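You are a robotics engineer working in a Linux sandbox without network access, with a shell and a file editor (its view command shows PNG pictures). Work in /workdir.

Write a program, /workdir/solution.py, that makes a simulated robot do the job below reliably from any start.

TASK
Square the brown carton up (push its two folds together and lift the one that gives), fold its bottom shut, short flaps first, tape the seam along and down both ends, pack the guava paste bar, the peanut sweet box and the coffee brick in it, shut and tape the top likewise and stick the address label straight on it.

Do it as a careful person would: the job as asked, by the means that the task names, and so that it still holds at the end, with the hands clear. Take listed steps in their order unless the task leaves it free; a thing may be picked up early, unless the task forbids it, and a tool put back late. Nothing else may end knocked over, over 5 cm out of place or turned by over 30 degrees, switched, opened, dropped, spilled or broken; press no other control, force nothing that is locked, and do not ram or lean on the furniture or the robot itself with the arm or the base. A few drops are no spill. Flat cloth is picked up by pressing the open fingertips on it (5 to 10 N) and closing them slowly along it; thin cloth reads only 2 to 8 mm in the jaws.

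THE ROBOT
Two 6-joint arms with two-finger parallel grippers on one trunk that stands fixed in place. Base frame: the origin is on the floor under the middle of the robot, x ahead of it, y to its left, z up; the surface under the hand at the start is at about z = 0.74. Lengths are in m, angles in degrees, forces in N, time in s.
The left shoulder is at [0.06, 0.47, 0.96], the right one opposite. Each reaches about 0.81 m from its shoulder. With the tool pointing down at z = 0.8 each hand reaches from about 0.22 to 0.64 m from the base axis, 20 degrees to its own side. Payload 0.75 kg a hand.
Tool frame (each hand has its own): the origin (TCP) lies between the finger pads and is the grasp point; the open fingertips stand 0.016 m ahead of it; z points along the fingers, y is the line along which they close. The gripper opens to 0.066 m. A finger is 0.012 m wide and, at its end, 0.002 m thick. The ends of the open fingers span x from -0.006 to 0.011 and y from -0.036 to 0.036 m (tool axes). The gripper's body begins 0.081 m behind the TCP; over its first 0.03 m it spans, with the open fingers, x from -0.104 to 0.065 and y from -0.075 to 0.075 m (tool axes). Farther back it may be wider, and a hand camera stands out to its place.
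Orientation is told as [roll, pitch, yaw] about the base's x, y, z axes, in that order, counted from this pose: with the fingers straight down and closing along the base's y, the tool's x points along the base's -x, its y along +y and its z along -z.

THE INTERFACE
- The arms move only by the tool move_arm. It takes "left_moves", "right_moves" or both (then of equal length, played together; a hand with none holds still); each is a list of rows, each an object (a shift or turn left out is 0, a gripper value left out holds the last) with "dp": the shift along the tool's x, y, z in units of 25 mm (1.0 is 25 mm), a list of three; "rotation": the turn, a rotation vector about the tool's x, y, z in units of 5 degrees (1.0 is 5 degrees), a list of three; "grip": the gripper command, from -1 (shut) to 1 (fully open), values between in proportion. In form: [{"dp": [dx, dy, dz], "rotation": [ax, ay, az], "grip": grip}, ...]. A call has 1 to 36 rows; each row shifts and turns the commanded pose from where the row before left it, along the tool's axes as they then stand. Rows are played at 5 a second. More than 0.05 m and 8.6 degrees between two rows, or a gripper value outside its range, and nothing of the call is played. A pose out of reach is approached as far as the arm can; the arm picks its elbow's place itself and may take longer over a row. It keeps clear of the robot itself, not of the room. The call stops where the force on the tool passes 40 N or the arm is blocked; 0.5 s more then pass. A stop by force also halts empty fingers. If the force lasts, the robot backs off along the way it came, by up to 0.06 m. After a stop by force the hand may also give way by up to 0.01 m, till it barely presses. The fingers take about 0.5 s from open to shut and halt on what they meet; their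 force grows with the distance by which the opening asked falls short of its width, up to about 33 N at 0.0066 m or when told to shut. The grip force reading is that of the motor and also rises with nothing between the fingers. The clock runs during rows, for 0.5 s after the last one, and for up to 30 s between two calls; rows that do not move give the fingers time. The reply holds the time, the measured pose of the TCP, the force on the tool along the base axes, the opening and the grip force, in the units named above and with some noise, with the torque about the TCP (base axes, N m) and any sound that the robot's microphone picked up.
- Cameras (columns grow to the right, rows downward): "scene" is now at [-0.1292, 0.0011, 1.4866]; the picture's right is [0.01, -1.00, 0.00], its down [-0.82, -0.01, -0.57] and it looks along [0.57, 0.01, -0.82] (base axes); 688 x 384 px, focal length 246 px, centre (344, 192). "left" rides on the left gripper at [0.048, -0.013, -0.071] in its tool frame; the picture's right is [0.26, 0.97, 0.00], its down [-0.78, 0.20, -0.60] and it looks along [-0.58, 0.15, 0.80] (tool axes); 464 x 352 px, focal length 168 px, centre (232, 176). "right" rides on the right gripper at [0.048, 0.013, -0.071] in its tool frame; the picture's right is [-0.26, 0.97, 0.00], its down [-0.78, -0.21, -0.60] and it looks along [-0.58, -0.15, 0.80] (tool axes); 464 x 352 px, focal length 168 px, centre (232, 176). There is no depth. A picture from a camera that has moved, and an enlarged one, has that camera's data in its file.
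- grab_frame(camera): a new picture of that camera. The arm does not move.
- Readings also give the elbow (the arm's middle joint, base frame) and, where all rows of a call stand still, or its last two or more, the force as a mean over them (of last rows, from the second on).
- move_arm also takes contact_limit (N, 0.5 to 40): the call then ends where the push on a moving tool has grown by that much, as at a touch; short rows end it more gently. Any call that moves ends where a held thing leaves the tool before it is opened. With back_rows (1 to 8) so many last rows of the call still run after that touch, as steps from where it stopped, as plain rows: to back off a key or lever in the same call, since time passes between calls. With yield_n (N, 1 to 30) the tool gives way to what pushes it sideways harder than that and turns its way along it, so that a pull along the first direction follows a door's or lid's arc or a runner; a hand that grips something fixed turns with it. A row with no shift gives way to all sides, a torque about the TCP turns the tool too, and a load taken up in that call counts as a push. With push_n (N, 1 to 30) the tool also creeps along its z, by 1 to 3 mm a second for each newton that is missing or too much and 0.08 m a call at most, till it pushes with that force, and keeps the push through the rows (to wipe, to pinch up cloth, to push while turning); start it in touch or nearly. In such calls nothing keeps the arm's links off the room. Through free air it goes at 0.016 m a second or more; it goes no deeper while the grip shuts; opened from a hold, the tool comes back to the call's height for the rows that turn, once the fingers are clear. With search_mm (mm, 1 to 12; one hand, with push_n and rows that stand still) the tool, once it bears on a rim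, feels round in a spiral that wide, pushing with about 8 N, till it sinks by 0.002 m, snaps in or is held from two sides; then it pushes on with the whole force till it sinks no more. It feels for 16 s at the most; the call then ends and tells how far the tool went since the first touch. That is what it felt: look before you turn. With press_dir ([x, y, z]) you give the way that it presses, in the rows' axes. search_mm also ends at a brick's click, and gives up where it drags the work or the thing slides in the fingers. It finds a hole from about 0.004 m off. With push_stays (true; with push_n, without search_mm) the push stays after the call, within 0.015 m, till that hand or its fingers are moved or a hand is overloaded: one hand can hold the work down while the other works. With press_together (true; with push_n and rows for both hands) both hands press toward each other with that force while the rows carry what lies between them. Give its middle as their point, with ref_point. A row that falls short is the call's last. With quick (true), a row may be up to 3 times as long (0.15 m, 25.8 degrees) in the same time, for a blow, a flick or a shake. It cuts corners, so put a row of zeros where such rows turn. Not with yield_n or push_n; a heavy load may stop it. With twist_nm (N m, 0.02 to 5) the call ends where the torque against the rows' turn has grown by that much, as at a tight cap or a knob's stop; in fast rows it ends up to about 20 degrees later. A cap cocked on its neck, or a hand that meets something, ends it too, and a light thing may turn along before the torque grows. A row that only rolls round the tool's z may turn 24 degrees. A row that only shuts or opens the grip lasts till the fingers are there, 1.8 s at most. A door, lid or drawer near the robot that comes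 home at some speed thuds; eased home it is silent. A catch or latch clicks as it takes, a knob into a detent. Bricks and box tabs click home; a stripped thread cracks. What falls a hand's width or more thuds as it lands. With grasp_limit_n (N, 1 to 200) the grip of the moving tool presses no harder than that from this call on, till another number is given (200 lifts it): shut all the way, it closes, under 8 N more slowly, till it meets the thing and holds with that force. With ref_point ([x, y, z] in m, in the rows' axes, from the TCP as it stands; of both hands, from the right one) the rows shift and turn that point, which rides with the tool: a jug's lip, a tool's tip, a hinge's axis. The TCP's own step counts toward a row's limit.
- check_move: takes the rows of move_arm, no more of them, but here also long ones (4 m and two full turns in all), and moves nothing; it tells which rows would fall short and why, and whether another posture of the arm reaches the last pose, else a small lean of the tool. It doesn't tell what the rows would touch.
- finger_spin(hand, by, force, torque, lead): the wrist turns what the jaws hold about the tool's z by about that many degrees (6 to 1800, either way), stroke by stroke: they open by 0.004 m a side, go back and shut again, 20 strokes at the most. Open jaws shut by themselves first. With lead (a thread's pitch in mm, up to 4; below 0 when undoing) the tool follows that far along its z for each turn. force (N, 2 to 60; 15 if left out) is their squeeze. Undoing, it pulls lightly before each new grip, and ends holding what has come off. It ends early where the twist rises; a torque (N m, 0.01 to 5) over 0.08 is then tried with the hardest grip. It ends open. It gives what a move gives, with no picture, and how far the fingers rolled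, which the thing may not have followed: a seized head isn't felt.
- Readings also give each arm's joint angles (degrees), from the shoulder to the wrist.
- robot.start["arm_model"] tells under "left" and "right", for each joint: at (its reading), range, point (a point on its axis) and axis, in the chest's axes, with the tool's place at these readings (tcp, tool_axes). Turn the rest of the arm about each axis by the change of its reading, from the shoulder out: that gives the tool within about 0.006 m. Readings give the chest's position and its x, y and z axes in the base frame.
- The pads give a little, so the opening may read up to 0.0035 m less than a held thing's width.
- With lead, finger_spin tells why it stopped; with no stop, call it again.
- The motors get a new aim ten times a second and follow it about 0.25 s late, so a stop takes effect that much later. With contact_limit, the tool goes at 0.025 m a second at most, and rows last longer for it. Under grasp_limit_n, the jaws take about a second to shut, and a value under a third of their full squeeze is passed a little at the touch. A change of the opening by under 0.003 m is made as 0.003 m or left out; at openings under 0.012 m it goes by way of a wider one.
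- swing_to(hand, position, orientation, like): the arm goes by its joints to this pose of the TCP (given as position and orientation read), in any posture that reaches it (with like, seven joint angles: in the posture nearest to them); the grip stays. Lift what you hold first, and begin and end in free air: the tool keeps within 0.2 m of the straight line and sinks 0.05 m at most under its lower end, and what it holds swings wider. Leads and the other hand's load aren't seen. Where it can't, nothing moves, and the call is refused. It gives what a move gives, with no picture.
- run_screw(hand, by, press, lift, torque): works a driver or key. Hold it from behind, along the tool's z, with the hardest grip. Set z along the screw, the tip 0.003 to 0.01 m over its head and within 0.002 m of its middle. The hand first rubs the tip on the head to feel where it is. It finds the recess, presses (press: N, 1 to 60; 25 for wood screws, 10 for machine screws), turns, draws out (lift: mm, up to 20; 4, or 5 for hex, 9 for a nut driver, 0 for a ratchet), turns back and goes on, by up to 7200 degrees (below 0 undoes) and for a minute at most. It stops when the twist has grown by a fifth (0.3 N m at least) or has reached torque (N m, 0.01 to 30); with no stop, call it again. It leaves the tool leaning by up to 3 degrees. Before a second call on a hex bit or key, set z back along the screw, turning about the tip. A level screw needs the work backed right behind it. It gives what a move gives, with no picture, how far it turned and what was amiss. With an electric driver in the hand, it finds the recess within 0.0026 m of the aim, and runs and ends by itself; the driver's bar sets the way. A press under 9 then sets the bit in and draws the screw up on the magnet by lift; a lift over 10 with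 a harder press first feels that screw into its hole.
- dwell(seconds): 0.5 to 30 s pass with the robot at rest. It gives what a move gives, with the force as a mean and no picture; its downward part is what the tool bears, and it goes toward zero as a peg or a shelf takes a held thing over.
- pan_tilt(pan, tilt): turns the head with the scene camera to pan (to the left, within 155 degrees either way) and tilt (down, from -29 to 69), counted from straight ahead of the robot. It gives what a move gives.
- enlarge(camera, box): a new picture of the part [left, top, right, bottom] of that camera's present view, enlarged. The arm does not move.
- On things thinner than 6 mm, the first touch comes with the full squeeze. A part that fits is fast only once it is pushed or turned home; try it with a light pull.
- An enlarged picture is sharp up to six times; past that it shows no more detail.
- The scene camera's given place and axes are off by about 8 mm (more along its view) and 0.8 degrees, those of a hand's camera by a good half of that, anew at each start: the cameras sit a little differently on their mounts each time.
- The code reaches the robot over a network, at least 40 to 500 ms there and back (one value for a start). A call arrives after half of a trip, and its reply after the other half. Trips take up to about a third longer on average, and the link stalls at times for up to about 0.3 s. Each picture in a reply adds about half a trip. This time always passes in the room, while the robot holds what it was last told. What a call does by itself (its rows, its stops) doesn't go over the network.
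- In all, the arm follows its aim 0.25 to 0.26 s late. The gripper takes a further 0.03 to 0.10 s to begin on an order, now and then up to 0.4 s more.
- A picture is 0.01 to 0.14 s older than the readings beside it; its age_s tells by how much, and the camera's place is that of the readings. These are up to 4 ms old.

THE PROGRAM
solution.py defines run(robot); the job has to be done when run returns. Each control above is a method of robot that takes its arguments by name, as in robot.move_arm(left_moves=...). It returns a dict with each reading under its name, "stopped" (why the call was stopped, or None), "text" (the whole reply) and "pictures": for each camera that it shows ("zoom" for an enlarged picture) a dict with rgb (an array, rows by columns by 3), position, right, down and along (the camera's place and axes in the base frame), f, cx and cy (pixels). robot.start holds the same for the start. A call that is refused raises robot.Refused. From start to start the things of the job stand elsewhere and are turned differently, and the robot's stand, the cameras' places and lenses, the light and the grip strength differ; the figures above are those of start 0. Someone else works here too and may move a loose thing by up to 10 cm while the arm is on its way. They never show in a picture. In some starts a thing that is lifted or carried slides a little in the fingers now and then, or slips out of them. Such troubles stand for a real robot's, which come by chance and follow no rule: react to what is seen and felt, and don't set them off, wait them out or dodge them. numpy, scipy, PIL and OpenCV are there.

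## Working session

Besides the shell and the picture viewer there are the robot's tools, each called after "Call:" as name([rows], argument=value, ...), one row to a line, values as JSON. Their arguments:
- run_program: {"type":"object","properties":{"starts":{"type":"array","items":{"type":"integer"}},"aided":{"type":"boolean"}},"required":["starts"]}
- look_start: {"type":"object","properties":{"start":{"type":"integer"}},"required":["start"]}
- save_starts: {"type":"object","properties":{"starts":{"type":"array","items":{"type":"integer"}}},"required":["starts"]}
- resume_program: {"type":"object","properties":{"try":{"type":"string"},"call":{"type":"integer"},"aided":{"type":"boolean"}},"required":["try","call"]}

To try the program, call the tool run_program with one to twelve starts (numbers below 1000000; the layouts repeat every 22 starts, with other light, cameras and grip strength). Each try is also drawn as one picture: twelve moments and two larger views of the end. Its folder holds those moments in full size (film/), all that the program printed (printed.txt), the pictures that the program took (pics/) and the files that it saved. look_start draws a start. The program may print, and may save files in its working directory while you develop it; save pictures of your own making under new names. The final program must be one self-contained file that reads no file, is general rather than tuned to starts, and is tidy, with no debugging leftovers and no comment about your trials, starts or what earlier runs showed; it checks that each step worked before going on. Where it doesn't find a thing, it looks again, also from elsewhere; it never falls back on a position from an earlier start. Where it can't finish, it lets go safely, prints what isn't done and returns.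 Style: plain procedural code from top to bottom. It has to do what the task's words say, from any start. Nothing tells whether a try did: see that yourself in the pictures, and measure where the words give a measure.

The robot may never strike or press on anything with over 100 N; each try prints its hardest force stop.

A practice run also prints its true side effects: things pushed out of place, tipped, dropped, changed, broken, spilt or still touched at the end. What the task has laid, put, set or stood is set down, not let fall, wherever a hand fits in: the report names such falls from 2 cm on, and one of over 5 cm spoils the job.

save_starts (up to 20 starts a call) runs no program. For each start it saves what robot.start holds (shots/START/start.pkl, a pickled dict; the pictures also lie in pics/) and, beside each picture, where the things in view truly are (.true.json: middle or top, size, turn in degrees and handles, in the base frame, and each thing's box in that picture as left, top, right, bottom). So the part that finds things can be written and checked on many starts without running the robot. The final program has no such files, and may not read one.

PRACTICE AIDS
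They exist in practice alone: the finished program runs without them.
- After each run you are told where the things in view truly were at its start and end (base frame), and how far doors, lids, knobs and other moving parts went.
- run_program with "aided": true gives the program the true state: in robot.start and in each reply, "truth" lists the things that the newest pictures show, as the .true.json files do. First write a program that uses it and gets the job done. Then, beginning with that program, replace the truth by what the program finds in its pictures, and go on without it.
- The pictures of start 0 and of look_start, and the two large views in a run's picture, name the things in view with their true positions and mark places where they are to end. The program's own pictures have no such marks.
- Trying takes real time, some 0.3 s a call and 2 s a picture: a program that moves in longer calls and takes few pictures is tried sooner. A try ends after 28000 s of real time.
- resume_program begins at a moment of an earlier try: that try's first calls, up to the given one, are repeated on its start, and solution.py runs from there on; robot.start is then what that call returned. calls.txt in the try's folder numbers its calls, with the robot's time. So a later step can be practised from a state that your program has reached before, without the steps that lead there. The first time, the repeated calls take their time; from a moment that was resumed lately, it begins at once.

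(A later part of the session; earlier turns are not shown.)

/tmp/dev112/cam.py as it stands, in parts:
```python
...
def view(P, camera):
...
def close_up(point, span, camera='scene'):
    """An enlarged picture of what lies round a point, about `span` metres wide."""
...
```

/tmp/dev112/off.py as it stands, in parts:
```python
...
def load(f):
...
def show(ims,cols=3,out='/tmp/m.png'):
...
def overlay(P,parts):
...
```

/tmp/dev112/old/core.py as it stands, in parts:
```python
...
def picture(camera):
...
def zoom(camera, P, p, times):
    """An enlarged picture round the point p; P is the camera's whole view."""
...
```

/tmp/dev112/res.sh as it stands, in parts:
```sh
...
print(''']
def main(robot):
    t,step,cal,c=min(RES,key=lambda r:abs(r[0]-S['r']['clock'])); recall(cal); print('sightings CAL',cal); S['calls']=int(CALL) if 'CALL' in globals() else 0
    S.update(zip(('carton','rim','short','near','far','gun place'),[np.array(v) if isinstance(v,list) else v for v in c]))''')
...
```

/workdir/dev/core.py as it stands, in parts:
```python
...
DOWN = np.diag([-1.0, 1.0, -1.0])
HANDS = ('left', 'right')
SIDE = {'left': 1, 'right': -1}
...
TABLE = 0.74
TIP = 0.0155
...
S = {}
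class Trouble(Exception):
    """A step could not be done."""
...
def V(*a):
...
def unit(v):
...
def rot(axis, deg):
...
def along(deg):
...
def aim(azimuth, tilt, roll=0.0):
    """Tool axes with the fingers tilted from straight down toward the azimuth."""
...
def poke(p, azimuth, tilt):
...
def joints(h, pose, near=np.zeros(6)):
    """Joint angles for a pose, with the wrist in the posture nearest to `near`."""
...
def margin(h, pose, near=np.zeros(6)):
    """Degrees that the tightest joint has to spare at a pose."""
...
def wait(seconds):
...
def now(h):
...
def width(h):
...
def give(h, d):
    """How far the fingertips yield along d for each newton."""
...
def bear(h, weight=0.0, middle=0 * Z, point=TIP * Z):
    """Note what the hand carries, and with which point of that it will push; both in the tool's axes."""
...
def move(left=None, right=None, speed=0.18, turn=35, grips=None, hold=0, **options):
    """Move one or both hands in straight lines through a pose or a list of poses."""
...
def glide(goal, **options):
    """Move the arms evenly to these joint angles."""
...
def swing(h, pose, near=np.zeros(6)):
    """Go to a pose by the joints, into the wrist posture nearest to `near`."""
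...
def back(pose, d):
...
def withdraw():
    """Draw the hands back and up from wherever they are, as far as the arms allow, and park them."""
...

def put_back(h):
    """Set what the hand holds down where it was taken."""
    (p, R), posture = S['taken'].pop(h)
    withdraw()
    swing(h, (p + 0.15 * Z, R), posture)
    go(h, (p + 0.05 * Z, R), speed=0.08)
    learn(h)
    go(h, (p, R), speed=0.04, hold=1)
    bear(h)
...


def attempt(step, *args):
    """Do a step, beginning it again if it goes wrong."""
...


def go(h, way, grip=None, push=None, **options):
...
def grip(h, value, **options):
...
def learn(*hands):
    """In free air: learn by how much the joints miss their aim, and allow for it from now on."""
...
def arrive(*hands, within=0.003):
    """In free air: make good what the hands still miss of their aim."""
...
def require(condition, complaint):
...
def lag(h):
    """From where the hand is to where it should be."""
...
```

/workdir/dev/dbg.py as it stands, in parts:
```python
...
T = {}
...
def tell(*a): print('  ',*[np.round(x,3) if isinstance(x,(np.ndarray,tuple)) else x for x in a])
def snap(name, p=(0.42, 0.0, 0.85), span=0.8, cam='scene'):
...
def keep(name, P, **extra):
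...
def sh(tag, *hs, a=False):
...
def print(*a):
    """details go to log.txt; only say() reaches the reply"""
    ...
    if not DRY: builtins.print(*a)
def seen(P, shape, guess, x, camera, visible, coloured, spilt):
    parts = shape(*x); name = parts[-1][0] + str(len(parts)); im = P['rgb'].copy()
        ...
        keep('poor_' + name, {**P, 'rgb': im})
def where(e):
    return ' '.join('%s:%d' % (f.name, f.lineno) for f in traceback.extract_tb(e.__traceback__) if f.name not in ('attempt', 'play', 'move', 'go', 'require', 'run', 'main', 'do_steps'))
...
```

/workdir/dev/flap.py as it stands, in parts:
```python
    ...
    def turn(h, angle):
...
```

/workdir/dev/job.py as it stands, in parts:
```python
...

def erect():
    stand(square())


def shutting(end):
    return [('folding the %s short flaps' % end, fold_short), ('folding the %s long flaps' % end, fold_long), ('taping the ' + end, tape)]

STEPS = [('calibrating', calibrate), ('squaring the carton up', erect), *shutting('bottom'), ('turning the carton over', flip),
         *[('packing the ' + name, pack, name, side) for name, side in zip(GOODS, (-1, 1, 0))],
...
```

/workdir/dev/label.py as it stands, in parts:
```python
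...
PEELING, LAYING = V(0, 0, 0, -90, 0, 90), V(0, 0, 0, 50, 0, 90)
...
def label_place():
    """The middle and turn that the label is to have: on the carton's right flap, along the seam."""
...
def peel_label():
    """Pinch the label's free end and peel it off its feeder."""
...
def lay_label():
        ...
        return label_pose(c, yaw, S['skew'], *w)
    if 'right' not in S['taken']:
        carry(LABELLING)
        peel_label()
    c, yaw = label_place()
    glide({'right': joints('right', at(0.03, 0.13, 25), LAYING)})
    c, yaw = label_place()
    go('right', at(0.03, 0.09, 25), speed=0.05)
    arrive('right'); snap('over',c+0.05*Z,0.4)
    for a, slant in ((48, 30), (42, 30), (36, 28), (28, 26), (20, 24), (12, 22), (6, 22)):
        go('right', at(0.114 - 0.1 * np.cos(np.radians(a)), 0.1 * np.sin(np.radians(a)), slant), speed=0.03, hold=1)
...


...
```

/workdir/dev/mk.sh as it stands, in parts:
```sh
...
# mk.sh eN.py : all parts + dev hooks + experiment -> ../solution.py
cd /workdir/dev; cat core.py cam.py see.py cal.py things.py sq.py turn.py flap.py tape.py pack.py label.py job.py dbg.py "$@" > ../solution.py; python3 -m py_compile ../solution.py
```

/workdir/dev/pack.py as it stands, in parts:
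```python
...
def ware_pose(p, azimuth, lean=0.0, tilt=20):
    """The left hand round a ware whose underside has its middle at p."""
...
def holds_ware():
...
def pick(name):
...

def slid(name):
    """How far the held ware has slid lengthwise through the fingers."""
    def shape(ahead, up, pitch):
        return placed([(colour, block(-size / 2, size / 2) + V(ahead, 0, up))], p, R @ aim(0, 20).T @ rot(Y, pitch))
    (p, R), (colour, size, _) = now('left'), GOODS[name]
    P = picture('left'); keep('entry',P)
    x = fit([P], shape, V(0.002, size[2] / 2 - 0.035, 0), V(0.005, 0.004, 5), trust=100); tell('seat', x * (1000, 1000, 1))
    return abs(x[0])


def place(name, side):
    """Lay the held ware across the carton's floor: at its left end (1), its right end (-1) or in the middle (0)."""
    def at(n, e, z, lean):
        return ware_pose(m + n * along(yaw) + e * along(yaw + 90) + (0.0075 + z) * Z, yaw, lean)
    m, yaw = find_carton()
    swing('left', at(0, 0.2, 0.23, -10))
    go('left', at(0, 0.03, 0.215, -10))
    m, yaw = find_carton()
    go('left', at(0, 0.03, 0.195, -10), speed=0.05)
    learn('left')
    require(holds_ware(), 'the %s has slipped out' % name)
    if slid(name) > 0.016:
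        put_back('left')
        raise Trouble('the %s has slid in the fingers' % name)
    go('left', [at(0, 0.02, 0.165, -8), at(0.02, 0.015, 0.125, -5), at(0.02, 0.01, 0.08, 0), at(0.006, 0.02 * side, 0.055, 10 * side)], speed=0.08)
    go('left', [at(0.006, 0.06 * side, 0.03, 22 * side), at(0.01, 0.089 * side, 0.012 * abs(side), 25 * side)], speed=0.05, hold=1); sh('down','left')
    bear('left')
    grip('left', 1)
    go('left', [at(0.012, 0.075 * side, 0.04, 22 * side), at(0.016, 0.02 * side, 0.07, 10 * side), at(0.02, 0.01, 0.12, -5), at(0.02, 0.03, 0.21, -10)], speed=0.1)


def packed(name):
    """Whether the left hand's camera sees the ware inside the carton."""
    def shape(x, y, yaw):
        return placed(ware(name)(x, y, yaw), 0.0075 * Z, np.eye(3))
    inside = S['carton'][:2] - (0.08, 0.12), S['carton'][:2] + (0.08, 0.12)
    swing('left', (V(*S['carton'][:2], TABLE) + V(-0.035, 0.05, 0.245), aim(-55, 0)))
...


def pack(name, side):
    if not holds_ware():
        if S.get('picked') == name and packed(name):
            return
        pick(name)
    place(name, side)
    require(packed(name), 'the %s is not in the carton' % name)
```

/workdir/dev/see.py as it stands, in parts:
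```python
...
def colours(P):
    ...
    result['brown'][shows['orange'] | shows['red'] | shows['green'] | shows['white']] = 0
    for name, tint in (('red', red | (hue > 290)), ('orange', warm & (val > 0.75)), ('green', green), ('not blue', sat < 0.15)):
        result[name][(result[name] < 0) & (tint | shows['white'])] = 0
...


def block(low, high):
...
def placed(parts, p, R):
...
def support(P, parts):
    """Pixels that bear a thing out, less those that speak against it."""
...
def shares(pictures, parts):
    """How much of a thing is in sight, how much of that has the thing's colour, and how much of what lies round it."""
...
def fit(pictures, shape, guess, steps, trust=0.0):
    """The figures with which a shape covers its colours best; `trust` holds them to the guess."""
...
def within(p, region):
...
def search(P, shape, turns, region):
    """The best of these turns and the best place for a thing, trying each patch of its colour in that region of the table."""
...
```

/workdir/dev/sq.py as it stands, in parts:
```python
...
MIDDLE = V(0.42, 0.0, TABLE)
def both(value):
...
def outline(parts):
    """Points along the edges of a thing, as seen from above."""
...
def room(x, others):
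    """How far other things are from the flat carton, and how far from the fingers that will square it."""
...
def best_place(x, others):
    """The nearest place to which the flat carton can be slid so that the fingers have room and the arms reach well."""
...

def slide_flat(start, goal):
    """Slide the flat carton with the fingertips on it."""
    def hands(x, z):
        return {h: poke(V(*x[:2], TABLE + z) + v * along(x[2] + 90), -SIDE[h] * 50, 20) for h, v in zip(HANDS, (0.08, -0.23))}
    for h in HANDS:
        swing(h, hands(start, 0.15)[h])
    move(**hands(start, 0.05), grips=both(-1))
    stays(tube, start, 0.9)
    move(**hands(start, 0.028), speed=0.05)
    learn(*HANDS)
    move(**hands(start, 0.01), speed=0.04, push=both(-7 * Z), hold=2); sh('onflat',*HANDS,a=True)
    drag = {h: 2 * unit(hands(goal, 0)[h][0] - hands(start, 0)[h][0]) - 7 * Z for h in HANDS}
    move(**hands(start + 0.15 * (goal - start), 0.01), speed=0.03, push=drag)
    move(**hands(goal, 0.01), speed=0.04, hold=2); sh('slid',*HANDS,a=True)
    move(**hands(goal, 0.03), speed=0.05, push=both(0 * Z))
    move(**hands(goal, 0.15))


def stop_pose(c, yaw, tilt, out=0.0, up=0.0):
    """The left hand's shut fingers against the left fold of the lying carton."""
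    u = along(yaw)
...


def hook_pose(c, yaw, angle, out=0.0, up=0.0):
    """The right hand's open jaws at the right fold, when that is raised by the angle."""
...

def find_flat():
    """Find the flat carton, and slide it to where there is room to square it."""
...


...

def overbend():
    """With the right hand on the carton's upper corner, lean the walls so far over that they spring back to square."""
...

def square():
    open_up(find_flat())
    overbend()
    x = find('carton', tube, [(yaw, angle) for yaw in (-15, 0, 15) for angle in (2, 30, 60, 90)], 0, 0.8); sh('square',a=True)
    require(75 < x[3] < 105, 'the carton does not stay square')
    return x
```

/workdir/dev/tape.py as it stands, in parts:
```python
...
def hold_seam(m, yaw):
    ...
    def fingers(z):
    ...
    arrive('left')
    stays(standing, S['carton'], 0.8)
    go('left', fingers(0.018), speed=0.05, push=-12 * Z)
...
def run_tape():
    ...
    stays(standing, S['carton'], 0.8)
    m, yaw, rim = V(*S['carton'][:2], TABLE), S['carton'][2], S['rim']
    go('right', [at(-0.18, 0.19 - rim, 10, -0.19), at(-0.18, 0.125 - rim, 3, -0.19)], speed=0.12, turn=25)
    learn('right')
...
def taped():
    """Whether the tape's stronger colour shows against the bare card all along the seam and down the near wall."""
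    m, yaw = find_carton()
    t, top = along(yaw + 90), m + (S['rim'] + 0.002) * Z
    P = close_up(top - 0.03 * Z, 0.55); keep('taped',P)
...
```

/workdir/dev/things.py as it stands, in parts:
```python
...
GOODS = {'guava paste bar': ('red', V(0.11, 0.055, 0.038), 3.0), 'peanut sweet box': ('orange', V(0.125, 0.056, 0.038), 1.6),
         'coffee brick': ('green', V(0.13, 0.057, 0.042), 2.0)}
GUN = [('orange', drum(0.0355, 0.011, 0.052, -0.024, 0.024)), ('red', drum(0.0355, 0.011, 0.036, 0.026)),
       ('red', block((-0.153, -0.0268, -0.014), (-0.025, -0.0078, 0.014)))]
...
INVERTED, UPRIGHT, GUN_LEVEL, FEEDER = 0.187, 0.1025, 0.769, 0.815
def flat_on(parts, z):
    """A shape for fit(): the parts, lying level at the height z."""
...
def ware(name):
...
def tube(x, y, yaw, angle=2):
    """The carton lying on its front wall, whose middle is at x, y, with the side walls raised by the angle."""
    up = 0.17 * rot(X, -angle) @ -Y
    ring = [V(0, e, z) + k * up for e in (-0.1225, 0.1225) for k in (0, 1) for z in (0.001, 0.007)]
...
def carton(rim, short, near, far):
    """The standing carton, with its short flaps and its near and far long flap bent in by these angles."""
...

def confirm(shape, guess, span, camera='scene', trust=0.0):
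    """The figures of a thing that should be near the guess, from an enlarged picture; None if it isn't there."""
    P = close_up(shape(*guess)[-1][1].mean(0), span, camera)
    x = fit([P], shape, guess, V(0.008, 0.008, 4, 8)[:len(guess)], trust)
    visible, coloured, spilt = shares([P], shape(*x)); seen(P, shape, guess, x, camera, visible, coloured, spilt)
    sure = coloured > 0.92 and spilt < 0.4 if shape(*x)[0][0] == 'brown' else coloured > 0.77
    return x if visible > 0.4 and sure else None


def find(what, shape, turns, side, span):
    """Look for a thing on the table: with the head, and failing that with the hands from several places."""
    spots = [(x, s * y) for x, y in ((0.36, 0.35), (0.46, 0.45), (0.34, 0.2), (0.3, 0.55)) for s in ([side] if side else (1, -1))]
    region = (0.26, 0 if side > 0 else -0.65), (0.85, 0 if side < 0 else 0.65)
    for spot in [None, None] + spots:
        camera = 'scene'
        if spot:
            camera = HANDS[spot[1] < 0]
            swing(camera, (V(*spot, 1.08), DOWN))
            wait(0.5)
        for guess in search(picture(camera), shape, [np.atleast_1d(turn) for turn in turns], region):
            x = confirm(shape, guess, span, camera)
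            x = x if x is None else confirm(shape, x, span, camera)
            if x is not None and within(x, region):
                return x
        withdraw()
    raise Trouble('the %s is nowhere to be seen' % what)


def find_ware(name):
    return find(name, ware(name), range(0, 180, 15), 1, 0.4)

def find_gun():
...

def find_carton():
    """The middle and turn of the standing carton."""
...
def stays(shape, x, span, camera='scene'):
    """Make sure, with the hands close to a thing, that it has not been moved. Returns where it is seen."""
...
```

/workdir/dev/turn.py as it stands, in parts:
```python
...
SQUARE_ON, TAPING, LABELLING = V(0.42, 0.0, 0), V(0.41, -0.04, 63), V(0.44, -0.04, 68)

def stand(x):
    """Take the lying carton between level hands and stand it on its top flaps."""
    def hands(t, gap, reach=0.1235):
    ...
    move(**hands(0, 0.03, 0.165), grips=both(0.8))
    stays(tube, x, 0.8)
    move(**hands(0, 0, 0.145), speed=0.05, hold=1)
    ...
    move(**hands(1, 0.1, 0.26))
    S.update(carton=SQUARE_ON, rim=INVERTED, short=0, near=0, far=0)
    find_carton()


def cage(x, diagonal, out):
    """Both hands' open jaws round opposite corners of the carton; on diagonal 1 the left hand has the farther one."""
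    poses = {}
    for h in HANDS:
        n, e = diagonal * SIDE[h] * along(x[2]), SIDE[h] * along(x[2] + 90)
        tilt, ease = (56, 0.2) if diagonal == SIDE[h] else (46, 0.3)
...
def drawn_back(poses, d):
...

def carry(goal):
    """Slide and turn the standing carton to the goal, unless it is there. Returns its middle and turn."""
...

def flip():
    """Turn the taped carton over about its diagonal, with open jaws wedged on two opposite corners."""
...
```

View /tmp/m.png

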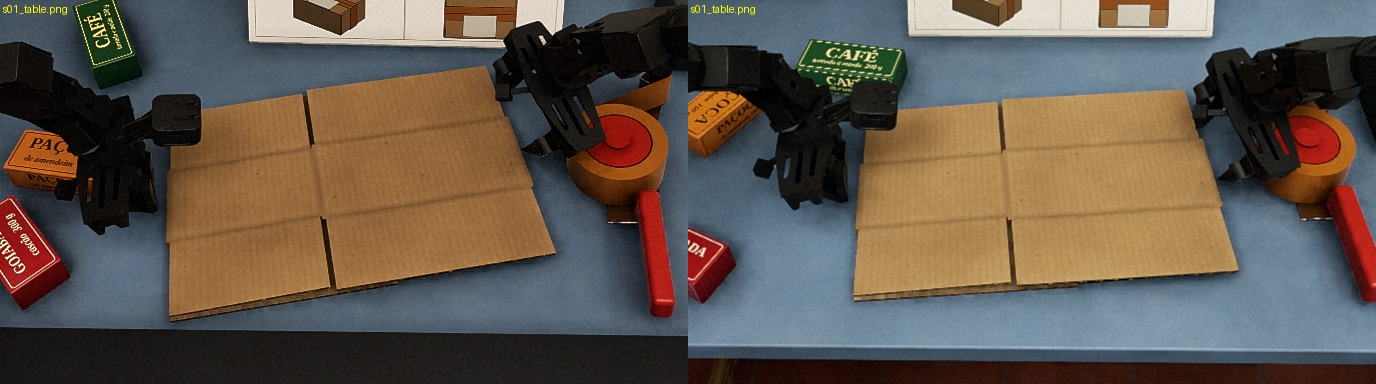

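```bash
cd /workdir/dev; cat > k65.py <<'E'
exec(open('off.py').read())
import re
for d in sorted(glob.glob('../runs/117_start*')):
    log=open(d+'/log.txt').read(); o,m=eval(re.findall(r'CAL (.*)',log)[-1]); S['mount']={k:V(*v) for k,v in m.items()}
    n=0
    for f in sorted(glob.glob(d+'/pics/*zoom.json')):
        k=int(os.path.basename(f)[:3])
        if k<39 or k>140: continue
        J=json.load(open(f)); 
        if J['position'][2]<1.45 or not 600<J['f']<900: continue
        J['rgb']=cv2.imread(f[:-4]+'png')[...,::-1].copy(); P=view(J,'scene')
        g=search(P,tube,[np.array((y,a)) for y in range(-45,46,15) for a in (2,30,60,90)],((0.26,-0.65),(0.85,0.65)))
        if not g: continue
        x=fit([P],tube,g[0],V(0.008,0.008,4,8)); x=fit([P],tube,x,V(0.008,0.008,4,8)); sh=shares([P],tube(*x))
        if sh[0]<0.9: continue
        x3=fit([P],tube,x[:3],V(0.008,0.008,4))
        print(d[-7:],k,int(J['f']),np.round(x*(1000,1000,1,1)),np.round(sh,2),np.round((x3-x[:3])*(1000,1000,1),1)); n+=1
        if n>=(9 if d[-2:] in('10','20') else 2): break
E
python3 -c "
import json;print(json.load(open('../runs/117_start10/pics/'+sorted(__import__('os').listdir('../runs/117_start10/pics'))[60])) if 0 else '')"; ls ../runs/117_start10/pics | grep json | sed -n 18,40p | tr '\n' ' '; cat ../runs/117_start10/pics/05*zoom.json | head -c 600; echo; timeout 500 python3 k65.py
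```

```text
037_zoom.json 038_zoom.json 042_zoom.json 043_zoom.json 048_scene.json 049_zoom.json 050_zoom.json 051_scene.json 052_zoom.json 053_zoom.json 054_scene.json 055_zoom.json 056_zoom.json 057_scene.json 058_zoom.json 059_zoom.json 060_scene.json 061_zoom.json 062_zoom.json 067_zoom.json 076_scene.json 077_zoom.json 078_zoom.json {"position": [-0.1182, 0.0001, 1.5017], "right": [0.0016, -1.0, 0.0], "down": [-0.7063, -0.0011, -0.7079], "along": [0.7079, 0.0011, -0.7063], "f": 856.7, "cx": 40.5, "cy": -31.4, "age_s": 0.016}{"position": [-0.1182, 0.0001, 1.5017], "right": [0.0016, -1.0, 0.0], "down": [-0.7063, -0.0011, -0.7079], "along": [0.7079, 0.0011, -0.7063], "f": 1585.9, "cx": 1076.2, "cy": -217.9, "age_s": 0.018}{"position": [-0.1182, 0.0001, 1.5017], "right": [0.0016, -1.0, 0.0], "down": [-0.7063, -0.0011, -0.7079], "along": [0.7079, 0.0011, -0.7063], "f": 1588.0, "cx": 1079.2, "cy": -215.8, "age_s": 0.045}{"posit
start10 49 856 [410.  93.  27. -19.] [0.98 1.   0.01] [-39.7  26.7  -1.1]
start10 50 856 [437.  72.  27. -30.] [0.98 1.   0.06] [-67.4  47.4  -0.8]
start10 61 688 [376. 114.  27.  -3.] [0.98 0.99 0.02] [-4.4  0.8 -0.4]
start10 62 694 [376. 114.  27.  -3.] [0.98 0.99 0.02] [-3.8  0.9 -1.2]
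start10 77 683 [392. 121.  12.  -5.] [0.97 0.99 0.  ] [-4.8  1.9 -1.2]
start10 78 691 [391. 122.  12.  -4.] [0.97 0.99 0.  ] [-4.6  0.9 -0.6]
start10 83 691 [391. 122.  12.  -4.] [0.98 0.99 0.  ] [-4.1  0.9 -0.9]
start10 86 775 [389. 122.  12.  -3.] [0.97 0.99 0.  ] [-2.2  0.7 -1. ]
start10 112 732 [427.  66.  -3.  57.] [0.96 0.99 0.05] [21.3 10.5 23.2]
start13 61 717 [464. 106.   2.  -4.] [0.99 0.98 0.  ] [-3.6  2.  -1.4]
start13 62 725 [464. 106.   2.  -4.] [0.99 0.98 0.  ] [-3.6  3.  -1.4]
start14 61 713 [473.  75.  -7.  -2.] [0.99 0.97 0.  ] [-1.4  2.6 -0.9]
start14 62 722 [473.  75.  -6.  -2.] [0.99 0.97 0.  ] [-1.4  2.6 -1. ]
start16 61 713 [442. 130.  16.  -2.] [0.99 0.99 0.  ] [-3.3  0.8 -1.1]
start16 62 722 [442. 129.  16.  -2.] [0.99 0.99 0.  ] [-3.3  1.6 -1.2]
start18 61 686 [426.  58.   0.  -4.] [0.99 0.98 0.01] [-5.4  1.8 -0.7]
start18 62 693 [427.  57.  -0.  -5.] [0.99 0.98 0.01] [-6.4  1.8 -0.7]
start19 61 727 [485.  76.   2.  -4.] [0.99 0.99 0.  ] [-4.5  1.9 -1.2]
start19 62 736 [484.  75.   2.  -3.] [0.99 0.99 0.  ] [-3.6  2.4 -1.2]
start20 47 898 [467. 110.  -0.  -4.] [0.99 1.   0.01] [-11.5   5.4   0.5]
start20 48 898 [463. 110.   0.  -3.] [0.99 1.   0.  ] [-4.9  4.1 -0.6]
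start20 59 707 [454. 110.   0.   2.] [0.98 0.98 0.  ] [0.4 0.  0.1]
start20 60 716 [458. 108.   2.  -4.] [0.99 0.99 0.  ] [-3.6  1.9 -1.5]
start20 65 716 [454. 110.   0.   3.] [0.91 0.99 0.  ] [ 0.4 -0.1  0.3]
start20 74 674 [388. 101.  -4.   3.] [0.95 0.98 0.  ] [ 0.5 -0.4  0.2]
start20 75 683 [387. 100.  -4.   3.] [0.95 0.98 0.  ] [ 0.5 -0.3  0.4]
start20 80 683 [387. 101.  -4.   3.] [0.98 0.98 0.  ] [ 0.5 -0.5  0.3]
start20 83 777 [387. 101.  -4.   3.] [0.97 0.99 0.  ] [ 0.4 -0.5  0.4]
start21 59 738 [504.  55.   2.  -3.] [0.99 0.98 0.  ] [-2.6  2.5 -1.7]
start21 60 746 [504.  55.   2.  -3.] [0.99 0.98 0.  ] [-4.1  2.2 -1.5]
```

```bash
cd /workdir/dev; mkdir -p old/r117; cp core.py cam.py see.py cal.py things.py sq.py turn.py flap.py tape.py pack.py label.py job.py dbg.py old/r117/; python3 - <<'E'
import re
def sub(f,a,b,n=1):
    s=open(f).read(); assert s.count(a)>=1,(f,a); open(f,'w').write(s.replace(a,b) if n==0 else s.replace(a,b,n))
sub('things.py',"up = 0.17 * rot(X, -angle) @ -Y","up = 0.17 * rot(X, -max(angle, 2)) @ -Y")
s=open('sq.py').read()
a=s.index('def slide_flat'); b=s.index('def stop_pose')
s=s[:a]+'''def slide_flat(start, goal):
    """Slide the flat carton with the fingertips on it."""
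    def hands(x, z):
        return {h: poke(V(*x[:2], TABLE + z) + v * along(x[2] + 90), -SIDE[h] * 50, 20) for h, v in zip(HANDS, (0.08, -0.23))}
    down = {'push_n': 5, 'press_dir': list(aim(0, 20).T @ -Z)}
    for h in HANDS:
        swing(h, hands(start, 0.15)[h])
    move(**hands(start, 0.06), grips=both(-1))
    stays(tube, start, 0.9)
    move(**hands(start, 0.04), speed=0.05)
    learn(*HANDS)
    move(**hands(start, 0.014), speed=0.04, hold=6, **down); sh('onflat',*HANDS,a=True)
    drag = {h: 2 * unit(hands(goal, 0)[h][0] - hands(start, 0)[h][0]) for h in HANDS}
    move(**hands(start + 0.15 * (goal - start), 0.014), speed=0.03, push=drag, **down)
    move(**hands(goal, 0.014), speed=0.04, hold=2, **down); sh('slid',*HANDS,a=True)
    move(**hands(goal, 0.05), speed=0.05, push=both(0 * Z))
    withdraw()


'''+s[b:]
a=s.index('def find_flat'); b=s.index('def overbend')
s=s[:a]+'''def find_lying():
    """The middle and turn of the lying carton, and how far it is open."""
    return find('carton', tube, [(yaw, angle) for yaw in range(-45, 46, 15) for angle in (2, 30, 60, 90)], 0, 0.9)


def make_room(x):
    """Slide the flat carton to where there is room to square it."""
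    others = outline(flat_on(GUN, 0)(*find_gun()) + [part for name in GOODS for part in ware(name)(*find_ware(name))])
    for _ in range(2):
        goal = best_place(x[:3], others); tell('room', x, room(x, others), goal, room(goal, others))
        if np.linalg.norm((goal - x[:3]) * (1, 1, 0.002)) > 0.008:
            slide_flat(x[:3], goal)
            x = find_lying()
    return x


def land_at_folds(x, angle):
    """Set the left hand on the table behind the left fold, and the right one beside the right fold."""
    c, yaw = V(*x[:2], TABLE), x[2]
    swing('left', stop_pose(c, yaw, 10, 0.012, 0.15))
    swing('right', hook_pose(c, yaw, angle, 0.01, 0.15 - 0.001 * angle))
    move(stop_pose(c, yaw, 10, 0.012, 0.07), hook_pose(c, yaw, angle, 0.01, 0.07), grips={'left': -1, 'right': 1})
    stays(tube, x, 0.9)
    for out in (0.01, 0.018):
        move(stop_pose(c, yaw, 10, 0.012, 0.022), hook_pose(c, yaw, angle, out, 0.022), speed=0.05)
        learn(*HANDS)
        hook = hook_pose(c, yaw, angle, out, 0.004)
        move(stop_pose(c, yaw, 15, 0.012, 0.004), hook if angle < 12 else None, speed=0.04, push_n=4, hold=5); sh('table',*HANDS); snap('table',c-0.08*Y)
        if angle >= 12:
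            go('right', hook, speed=0.04)
        if lag('right')[2] > -0.002 or angle >= 12:
            return


def open_up(x):
    """Push the folds together and lift the right one, till the walls stand upright in the middle of the table."""
    def squeeze(f, left, right):
        return {'left': -f * along(yaw + 90) - left * Z, 'right': f * along(yaw + 90) - right * Z}
    def span():
        (p, R), (q, Q) = now('left'), now('right')
        return np.linalg.norm(p + TIP * R[:, 2] - q - Q @ V(0, -0.034, TIP))
    start = c, yaw = V(*x[:2], TABLE), x[2]
    first = x[3] if x[3] >= 12 else 2
    land_at_folds(x, first)
    if first == 2:
        move(stop_pose(c, yaw, 27, 0, 0.004), hook_pose(c, yaw, 2, 0, 0.004), speed=0.02, push_n=4, push=squeeze(4, 0, 0), hold=2)
        move(stop_pose(c, yaw, 27, 0, 0.004), hook_pose(c, yaw, 2, 0, 0.004), push=squeeze(18, 2, 0), hold=4); sh('squeezed',*HANDS,a=True)
    flat, angles = span(), (7, 14, 24, 30, 36, 41, 46, 51, 57, 64, 72)
    for angle in [a for a in angles if a > min(first, 70)]:
        f, t = np.interp(angle, (14, 24, 36, 46, 72), (18, 14, 10.5, 8.5, 7.5)), np.interp(angle, (24, 50, 72), (0, 0.3, 1))
        c, yaw = start[0] + t * (MIDDLE - start[0]), start[1] * (1 - t)
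        up = np.interp(angle, (36, 62), (0, 0.03))
        f = min(f, 0.058 / give('right', along(yaw + 90))) if angle > 7 else f
        move(stop_pose(c, yaw, 27 + 25 * t, 0.002 * t - up / np.tan(np.radians(angle)), 0.004 + up), hook_pose(c, yaw, angle, 0, 0.004),
             speed=0.04, turn=15, push=squeeze(f, 2 - 2 * t, 0)); tell(angle, round(1000*flat), round(1000*(flat-span())), T.get('left wall',{}).get('now'), lag('left')*1000, lag('right')*1000)
        if first == 2 and angle == 36 and not 0.008 < flat - span() < 0.045:
            move([stop_pose(c, yaw, 27, 0, 0.004)], [hook_pose(c, yaw, a, 0, 0.004) for a in (24, 14, 4)], speed=0.07, push=squeeze(4, 0, 0))
            move(stop_pose(c, yaw, 15, 0.012, 0.01), hook_pose(c, yaw, 2, 0.01, 0.01), speed=0.04, push=both(0 * Z))
            raise Trouble('the carton does not open')
    for f in (5, 7, 9, 11):
        move(stop_pose(c, yaw, 55, 0.002, 0.034), hook_pose(c, yaw, 90), speed=0.06, push=squeeze(f, 0, 2)); sh('upright%d'%f,*HANDS,a=True)
        if (lag('right') - lag('left')) @ Y < 0:
            break
    require(lag('right')[2] > -0.022, "the finger has ridden over the carton's corner")
    go('right', S['goal']['right'], push_n=13, press_dir=list(S['goal']['right'][1].T @ -Z), hold=7); sh('press',*HANDS,a=True)
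    go('left', [stop_pose(c, yaw, 55, 0.02, 0.04), stop_pose(c, yaw, 50, 0.04, 0.09), stop_pose(c, yaw, 40, 0.15, 0.15)], push=0 * Z)


'''+s[b:]
a=s.index('def square()')
s=s[:a]+'''def square():
    x = find_lying()
    if x[3] < 75:
        open_up(make_room(x) if x[3] < 12 else x)
        overbend()
        withdraw()
        x = find_lying(); sh('square',a=True)
    require(75 <= x[3] < 108, 'the carton does not stay square')
'''
open('sq.py','w').write(s)

sub('turn.py','def stand(x):\n    """Take the lying carton between level hands and stand it on its top flaps."""','def tip_up(x):\n    """Take the lying carton between level hands and stand it on its top flaps."""')
sub('turn.py','''    S.update(carton=SQUARE_ON, rim=INVERTED, short=0, near=0, far=0)
    find_carton()
''','''    S.update(carton=SQUARE_ON, rim=INVERTED, short=0, near=0, far=0)


def stand():
    if 'carton' not in S:
        square()
        tip_up(find_lying())
    find_carton()
''')
sub('job.py','''def erect():
    stand(square())


''','')
sub('job.py',"('squaring the carton up', erect),","('squaring the carton up', square), ('standing it on end', stand),\n        ")
E
cat job.py | head -14
```

```text
# ---------------------------------------------------------------- the job

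def shutting(end):
    return [('folding the %s short flaps' % end, fold_short), ('folding the %s long flaps' % end, fold_long), ('taping the ' + end, tape)]


STEPS = [('calibrating', calibrate), ('squaring the carton up', square), ('standing it on end', stand),
         *shutting('bottom'), ('turning the carton over', flip),
         *[('packing the ' + name, pack, name, side) for name, side in zip(GOODS, (-1, 1, 0))],
         *shutting('top'), ('laying the label on', lay_label), ('pressing the label down', press_label)]
```

```bash
cd /workdir/dev; cat > sub.py <<'E'
def sub(f,a,b,n=1):
    s=open(f).read(); assert s.count(a)>=1,(f,a); open(f,'w').write(s.replace(a,b) if n==0 else s.replace(a,b,n))
def cut(f,a,b,new):
    """replace from a up to (not including) b; b None = end of file"""
    s=open(f).read(); i=s.index(a); j=len(s) if b is None else s.index(b,i+1); open(f,'w').write(s[:i]+new+s[j:])
E
python3 - <<'E'
from sub import *
sub('sq.py',"    require(75 <= x[3] < 108, 'the carton does not stay square')\n","    require(75 <= x[3] < 108, 'the carton does not stay square')\n    return x\n")
sub('turn.py',"        square()\n        tip_up(find_lying())\n","        tip_up(square())\n")
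cut('turn.py','def carry(goal)','def flip','''def stands_at(goal):
    m, yaw = find_carton()
    return np.linalg.norm((goal - m)[:2]) < 0.018 and abs(goal[2] - yaw) < 6


def carry(goal):
    """Slide and turn the standing carton to the goal, unless it is there. Returns its middle and turn."""
    def spare(diagonal):
        return min(margin(h, pose) for d in (0, 0.1) for h, pose in drawn_back(cage(start, diagonal, 0.01), d).items())
    for _ in range(5):
        if stands_at(goal):
            return carton_place()
        start = S['carton']
        diagonal = 1 if spare(1) > min(spare(-1), -3) else -1
        end = goal if diagonal > 0 else V(0.405, 0, 6)
        for h, pose in drawn_back(cage(start, diagonal, 0.01), 0.1).items():
            swing(h, pose)
        move(**drawn_back(cage(start, diagonal, 0.01), 0.06), grips=both(1))
        carton_stays()
        move(**cage(start, diagonal, 0.01), speed=0.05)
        learn(*HANDS)
        move(**{h: [cage(x, diagonal, 0.004)[h] for x in np.linspace(start, end, 7)] for h in HANDS}, speed=0.06, hold=1)
        S['carton'] = end
        arrive(*HANDS); sh('carried',*HANDS,a=True)
        move(**drawn_back(cage(end, diagonal, 0.01), 0.04))
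        withdraw()
    raise Trouble('the carton does not go where it should')


''')
for f in ('turn.py','flap.py','tape.py'): sub(f,"stays(standing, S['carton'], 0.8)","carton_stays()",0)
sub('tape.py',"    m, yaw, rim = V(*S['carton'][:2], TABLE), S['carton'][2], S['rim']\n","    (m, yaw), rim = carton_place(), S['rim']\n")
sub('tape.py',"    m, yaw, rim = V(","XX") if 0 else 0
cut('things.py','def confirm','def find_ware','''def confirm(shape, guess, span, camera='scene', trust=0.0):
    """The figures of a thing that should be near the guess, from an enlarged picture; None if it isn't there."""
    colour, points = shape(*guess)[-1]
    P = close_up(points.mean(0), span, camera)
    x = fit([P], shape, guess, V(0.008, 0.008, 4, 8)[:len(guess)], trust)
    visible, coloured, spilt = shares([P], shape(*x)); seen(P, shape, guess, x, camera, visible, coloured, spilt, trust)
    least = {'brown': 0.86 if trust else 0.92, 'not blue': 0.9}.get(colour, 0.77)
    return x if visible > 0.4 and coloured > least and (spilt < 0.4 or colour != 'brown') else None


def find(what, shape, turns, side, span):
    """Look for a thing on the table: with the head, and with the hands from several places if the head fails or has misled them."""
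    spots = [(x, s * y) for x, y in ((0.36, 0.35), (0.46, 0.45), (0.34, 0.2), (0.3, 0.55)) for s in ([side] if side else (1, -1))]
    region = (0.26, 0 if side > 0 else -0.65), (0.85, 0 if side < 0 else 0.65)
    for spot in spots + [None] if S.pop('misled', False) else [None, None] + spots:
        camera = 'scene'
        if spot:
            camera = HANDS[spot[1] < 0]
            swing(camera, (V(*spot, 1.08), DOWN))
            wait(0.5)
        for guess in search(picture(camera), shape, [np.atleast_1d(turn) for turn in turns], region):
            x = confirm(shape, guess, span, camera)
            x = x if x is None else confirm(shape, x, span, camera)
            if x is not None and within(x, region):
                return x
        withdraw()
    raise Trouble('the %s is nowhere to be seen' % what)


''')
cut('things.py','def find_carton',None,'''def carton_place():
    return V(*S['carton'][:2], TABLE), S['carton'][2]


def find_carton():
    """The middle and turn of the standing carton."""
    x = confirm(standing, S['carton'], 0.8)
    if x is None:
        x = find('carton', standing, [(S['carton'][2] + turn, shut) for turn in range(-45, 46, 15) for shut in (0, 52, 90)], 0, 0.8)
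        if x[3] > 35:
            S['near'] = S['far'] = max(S['far'], min(x[3], 90))
    S['carton'] = x[:3]
    return carton_place()


def stays(shape, x, span, camera='scene', trust=40):
    """Make sure, with the hands close to a thing, that it has not been moved. Returns where it is seen."""
    again = confirm(shape, x, span, camera, trust)
    if again is None and camera in HANDS:
        again = confirm(lambda *y: [('not blue', points) for _, points in shape(*y)], x, span, camera, trust)
    if again is None or np.linalg.norm((again - x)[:2]) > 0.015 or abs(again[2] - x[2]) > 6:
        S['misled'] = camera in HANDS
        raise Trouble('something was moved while the hand was on its way')
    return again


def carton_stays():
    stays(standing, S['carton'], 0.8, trust=400)
''')
sub('sq.py',"stays(tube, start, 0.9)","stays(tube, start, 0.9, trust=400)")
sub('sq.py',"stays(tube, x, 0.9)","stays(tube, x, 0.9, trust=400)")
sub('turn.py',"stays(tube, x, 0.8)","stays(tube, x, 0.8, trust=400)")
sub('see.py',"(('red', red | (hue > 290)), ('orange', warm & (val > 0.75)), ('green', green), ('not blue', sat < 0.15))","(('red', red | (hue > 290) | shows['brown']), ('orange', warm & (val > 0.75)), ('green', green | shows['brown']), ('not blue', sat < 0.15))")
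cut('core.py','def put_back','def attempt','''def put_back(h, hanging=0):
    """Set what the hand holds down where it was taken; in an arc if its far end (1) or near end (-1) hangs down."""
    def arc(a):
        return p + 0.1 * np.sin(a) * Z - 0.08 * hanging * (1 - np.cos(a)) * R[:, 0] * (1, 1, 0), R
    (p, R), posture = S['taken'].pop(h)
    withdraw()
    swing(h, (arc(1.3)[0] + 0.07 * Z, R), posture)
    go(h, arc(1.3), speed=0.05)
    learn(h)
    go(h, [arc(a) for a in (1, 0.7, 0.35, 0)], speed=0.04, hold=1); sh('put',h)
    bear(h)
    grip(h, min(width(h) / 0.033 - 0.3, 1))
    go(h, back((p, R), 0.07), speed=0.06)
    withdraw()


''')
cut('pack.py','def slid','def packed','''def slid(name):
    """How far the held ware has slid ahead through the fingers."""
    def shape(ahead, up, pitch):
        return placed([(colour, block(-size / 2, size / 2) + V(ahead, 0, up))], p, R @ aim(0, 20).T @ rot(Y, pitch))
    (p, R), (colour, size, _) = now('left'), GOODS[name]
    pictures = [picture('left'), close_up(p, 0.45)]; keep('entry',pictures[0]); keep('entry2',pictures[1])
    fits = [fit(pictures, shape, V(pitch / 2000, size[2] / 2 - 0.035, pitch), V(0.005, 0.004, 5), trust=20) for pitch in (0, -60, 60)]
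    scores = V(1.1, 1, 1) * [sum(support(P, shape(*x)) for P in pictures) for x in fits]; tell('seat', *[x * (1000, 1000, 1) for x in fits], scores // 100)
    return fits[scores.argmax()][0]


def place(name, side):
    """Lay the held ware across the carton's floor: at its left end (1), its right end (-1) or in the middle (0)."""
    def at(n, e, z, lean):
        return ware_pose(m + n * along(yaw) + e * along(yaw + 90) + (0.0075 + z) * Z, yaw, lean)
    m, yaw = carton_place()
    swing('left', at(0, 0.21, 0.23, -10))
    wait(0.5)
    require(holds_ware(), 'the %s has slipped out' % name)
    ahead = slid(name)
    if abs(ahead) > 0.018:
        put_back('left', np.sign(ahead))
        raise Trouble('the %s has slid in the fingers' % name)
    go('left', at(0, 0.03, 0.215, -10))
    go('left', at(0, 0.03, 0.195, -10), speed=0.05)
    learn('left')
    carton_stays()
    require(holds_ware(), 'the %s has slipped out' % name)
    go('left', [at(0, 0.02, 0.165, -8), at(0.02, 0.015, 0.125, -5), at(0.02, 0.01, 0.08, 0), at(0.006, 0.02 * side, 0.055, 10 * side)], speed=0.08)
    go('left', [at(0.006, 0.06 * side, 0.03, 22 * side), at(0.01, 0.089 * side, 0.012 * abs(side), 25 * side)], speed=0.05, hold=1); sh('down','left')
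    bear('left')
    grip('left', 1)
    go('left', [at(0.012, 0.075 * side, 0.04, 22 * side), at(0.016, 0.02 * side, 0.07, 10 * side), at(0.02, 0.01, 0.12, -5), at(0.02, 0.03, 0.21, -10)], speed=0.1)


''')
cut('pack.py','def pack(name',None,'''def pack(name, side):
    if holds_ware() and not stands_at(SQUARE_ON):
        put_back('left')
    if not holds_ware():
        carry(SQUARE_ON)
        if S.get('picked') == name and packed(name):
            return
        pick(name)
    place(name, side)
    require(packed(name), 'the %s is not in the carton' % name)
''')
sub('label.py','''    if 'right' not in S['taken']:
        carry(LABELLING)
        peel_label()
    c, yaw = label_place()
    glide({'right': joints('right', at(0.03, 0.13, 25), LAYING)})
    c, yaw = label_place()
    go('right', at(0.03, 0.09, 25), speed=0.05)
    arrive('right'); snap('over',c+0.05*Z,0.4)
''','''    if 'right' in S['taken'] and not stands_at(LABELLING):
        put_back('right')
    if 'right' not in S['taken']:
        carry(LABELLING)
        peel_label()
    c, yaw = label_place()
    glide({'right': joints('right', at(0.03, 0.13, 25), LAYING)})
    go('right', at(0.03, 0.09, 25), speed=0.05)
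    arrive('right'); snap('over',c+0.05*Z,0.4)
    carton_stays()
''')
sub('label.py','''    m, yaw = find_carton()
    return m - 0.045''','''    m, yaw = carton_place()
    return m - 0.045''')
sub('label.py','''    c, yaw = label_place()
    level = c[2]
''','''    find_carton()
    c, yaw = label_place()
    level = c[2]
''')
sub('label.py','''    withdraw()
    c, yaw = label_place()
''','''    withdraw()
    find_carton()
    c, yaw = label_place()
''')
cut('dbg.py','def seen','def where','''def seen(P, shape, guess, x, camera, visible, coloured, spilt, trust=0):
    parts = shape(*x); name = parts[-1][0].replace(' ','') + str(len(parts)); im = P['rgb'].copy()
    print('   %s %s %s %s moved %s vis %.2f col %.2f spilt %.2f' % ('seen stays' if trust else 'seen', name, camera, np.round(x * (1000, 1000, 1, 1)[:len(x)]).astype(int), np.round((x - guess) * (1000, 1000, 1, 1)[:len(x)]).astype(int), visible, coloured, spilt))
    if coloured < 0.9 or visible < 0.5 or trust and camera in HANDS:
        keep(('poor_' if coloured < 0.9 or visible < 0.5 else 'stays_') + name, P, guess=guess, x=x, outline=[[c, p] for c, p in parts])
''')
E
cat > ov.py <<'E'
# ov.py files...: pictures kept by seen(), with the fitted outline
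exec(open('/workdir/dev/off.py').read())
ims=[]
for f in sys.argv[1:]:
    P=load(f); ims.append(overlay(P,[(c,np.array(p)) for c,p in P['extra']['outline']]) if 'outline' in P['extra'] else P['rgb'])
    ims[-1]=cv2.resize(ims[-1],None,fx=460/ims[-1].shape[1],fy=460/ims[-1].shape[1],interpolation=cv2.INTER_AREA); cv2.putText(ims[-1],'/'.join(f.split('/')[-2:])[:-4],(3,12),0,0.45,(255,255,0))
show(ims)
E
./mk.sh all.py; cat dry.py | head -60
```

```text
# python3 dry.py [first last] [starts...] : dry-run ../solution.py on saved layouts: reach margins and clearances
import sys,pickle,collections,glob,json,traceback
exec(open('/workdir/solution.py').read()); exec(open('lay.py').read())
DRY=True
FINGER=lambda w:[V(x*(0.006+0.23*d),s*(w/2+k*(0.002+0.45*d)),TIP-d) for d in (0,0.015,0.03,0.05,0.07) for x in (-1,1) for s in (-1,1) for k in (0,1)]
BODY=[V(x,y,z) for x in (-0.02,0.02) for y in np.linspace(-0.075,0.075,5) for z in (-0.081,-0.111)]+[V(x,y,z) for x in (-0.11,-0.085,-0.06,0.035,0.065) for y in (-0.022,0.022) for z in (-0.081,-0.13)]+[V(0.03*np.cos(a),0.03*np.sin(a),z) for a in np.arange(6)*1.047 for z in (-0.15,-0.2)]
def boxd(pts,c,R,size):
    d=np.abs((pts-c)@R)-size/2; return (np.linalg.norm(np.maximum(d,0),axis=1)+np.minimum(d.max(1),0)).min()
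def obstacles():
    O={}
    for n in GOODS:
        if n in W: O[n[:6]]=(V(*W[n][:2],TABLE+GOODS[n][1][2]/2),rot(Z,W[n][2]),GOODS[n][1])
    if 'gun' in W and not W.get('holding gun'):
        G=rot(Z,W['gun'][2]); c=V(*W['gun'][:2],0.769)
        O['roll']=(c+G@V(0.0355,0.011,0),G,V(0.104,0.058)); O['handle']=(c+G@V(-0.089,-0.017,0),G,V(0.128,0.02,0.03)); O['nose']=(c+G@V(0.11,-0.035,0),G,V(0.09,0.05,0.055))
    O['feeder']=(V(*W['label'][:2],0.777)+0.026*along(W['label'][2]),rot(Z,W['label'][2]),V(0.118,0.12,0.075))
    if 'leaflet' in W: O['leaflet']=(W['leaflet'],rot(Y,32),V(0.01,0.44,0.31))
    if 'carton' in S and S.get('step',0) in (6,7,8) and any(f.name in('pick','draw_near') for f in traceback.extract_stack()): O['carton']=(V(*S['carton'][:2],TABLE+0.094),rot(Z,S['carton'][2]),V(0.177,0.247,0.188))
    if W.get('swinging'):
        if S.get('step',0)>1 or W.get('stood'): H=S['rim']+(0.085 if min(S['near'],S['far'])<50 else 0.055 if S['near']<60 else 0); O['BOX']=(V(*S['carton'][:2],TABLE+H/2),rot(Z,S['carton'][2]),V(0.177,0.247,H))
        elif len(W['tube'])==4: O['BOX']=(V(*W['tube'][:2],TABLE+0.088),rot(Z,W['tube'][2]),V(0.272,0.247,0.177))
    return O
def check_reach(h,pose,q):
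    Q[h].append([margin(h,pose,q),*q]); pts=pose[0]+np.array(FINGER(WID[h])+BODY)@pose[1].T
    for n,(c,R,size) in obstacles().items():
        if len(size)==2:
            d=np.stack([np.linalg.norm((pts-c)[:,:2],axis=1)-size[0]/2,np.abs((pts-c)[:,2])-size[1]/2],1); d=(np.linalg.norm(np.maximum(d,0),axis=1)+np.minimum(d.max(1),0)).min()
        else: d=boxd(pts,c,R,size)
        C[h,n]=min(C.get((h,n),1),d)
    C[h,'table']=min(C.get((h,'table'),1),pts[len(pts)-len(BODY):,2].min()-TABLE)
def caller():
    f=[f for f in traceback.extract_stack() if f.name not in ('withdraw','play','move','go','shift','move_arm','grip','swing','swing_to','glide','press','roll','clamped','carried','caller','park','report')][-1]; return f
def report(kind=''):
    f=caller(); out=[]
    for h,L in Q.items():
        L=np.array(L); i=L[:,0].argmin(); j=np.abs(np.diff(L[:,4])).max() if len(L)>1 else 0
        if L[i,0]<LIM or j>25: out.append('%s m=%.0f q=%s dq4=%.0f'%(h[0],L[i,0],L[i,1:].round().astype(int),j))
    for (h,n),d in C.items():
        if d<(0.035 if n=='BOX' else 0.015 if kind else GAP) and not (f.name in('pick','draw_near','place') and n==W.get('item','')[:6]) and not (f.name in ('take_gun','lay_gun') and n=='handle'): out.append('%s-%s %.0f'%(h[0],n,1000*d))
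    if out: OUT.append('%s:%d%s %s'%(f.name,f.lineno,kind,' | '.join(out)))
    Q.clear(); C.clear()
class Fake:
    start=pickle.load(open('/workdir/shots/5/start.pkl','rb'))
    class Refused(Exception): pass
    def reply(s):
        r=dict(S['r']); r['stopped']=None; r.pop('truth',None)
        for h in HANDS:
            p,R=S['goal'][h]; r[h+'_position']=list(p); r[h+'_orientation']=list(Rot.from_matrix(R@DOWN).as_euler('xyz',degrees=True)); r[h+'_joint angles']=list(np.insert(S['q'][h]*SENSE[h],2,0)); r[h+'_gripper_width']=WID[h]; r[h+'_grip_force']=20*(WID[h] in (0.055,0.02))
        return r
    def move_arm(s,**k):
        f=caller()
        for h in HANDS:
            g=k.get(h+'_moves',[{}])[-1].get('grip')
            if g is not None:
                WID[h]=0.033*(g+1)
                if g==-1: WID[h]={'pick':0.055,'take_gun':0.02,'start_long':0.003}.get(f.name,0)
                if f.name=='take_gun' and g==-1: W['holding gun']=1
                if f.name=='pick' and g==-1: W.pop(W['item'])
        report()
        if f.name=='lay_gun' and WID['right']>0.04: W['holding gun']=0
```

```bash
cd /workdir/dev; cat > e51.py <<'E'
real_stays=stays
OFF=[]
def stays(shape,x,span,camera='scene',trust=40):
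    y=real_stays(shape,x,span,camera,trust)
    if camera=='left' and OFF: d=OFF.pop(); y=y+d*along(y[2])
    return y
E
EXTRA=e51.py ./res.sh 'if step==1:
    withdraw(); do_steps(1,2)
elif t==602:
    OFF.extend([0.025,-0.035]); do_steps(9,9)
else: do_steps(9,9)' 117:10:1 117:14:8 117:18:8; grep -n "STEP 8" ../runs/117_start18/log.txt | cut -c1-60; python3 - <<'E'
s=open('/workdir/solution.py').read()
i=s.index('RES=['); print(s[i:i+60], '...'); print(s[s.rindex('def main'):])
E
```

```text
151:STEP 8 #324 630s packing the coffee brick [[0.4237120226
RES=[
(66,1,"[{'left': [-0.6595, 0.1741, -0.2099, 0.6254, -2 ...
def main(robot):
    t,step,cal,c=min(RES,key=lambda r:abs(r[0]-S['r']['clock'])); recall(cal); print('sightings CAL',cal); S['calls']=int(CALL) if 'CALL' in globals() else 0
    S.update(zip(('carton','rim','short','near','far','gun place'),[np.array(v) if isinstance(v,list) else v for v in c]))
    if step==1:
        withdraw(); do_steps(1,2)
    elif t==602:
        OFF.extend([0.025,-0.035]); do_steps(9,9)
    else: do_steps(9,9)
117_start10 call 38 (66 s)
117_start14 call 392 (602 s)
117_start18 call 324 (630 s)
```

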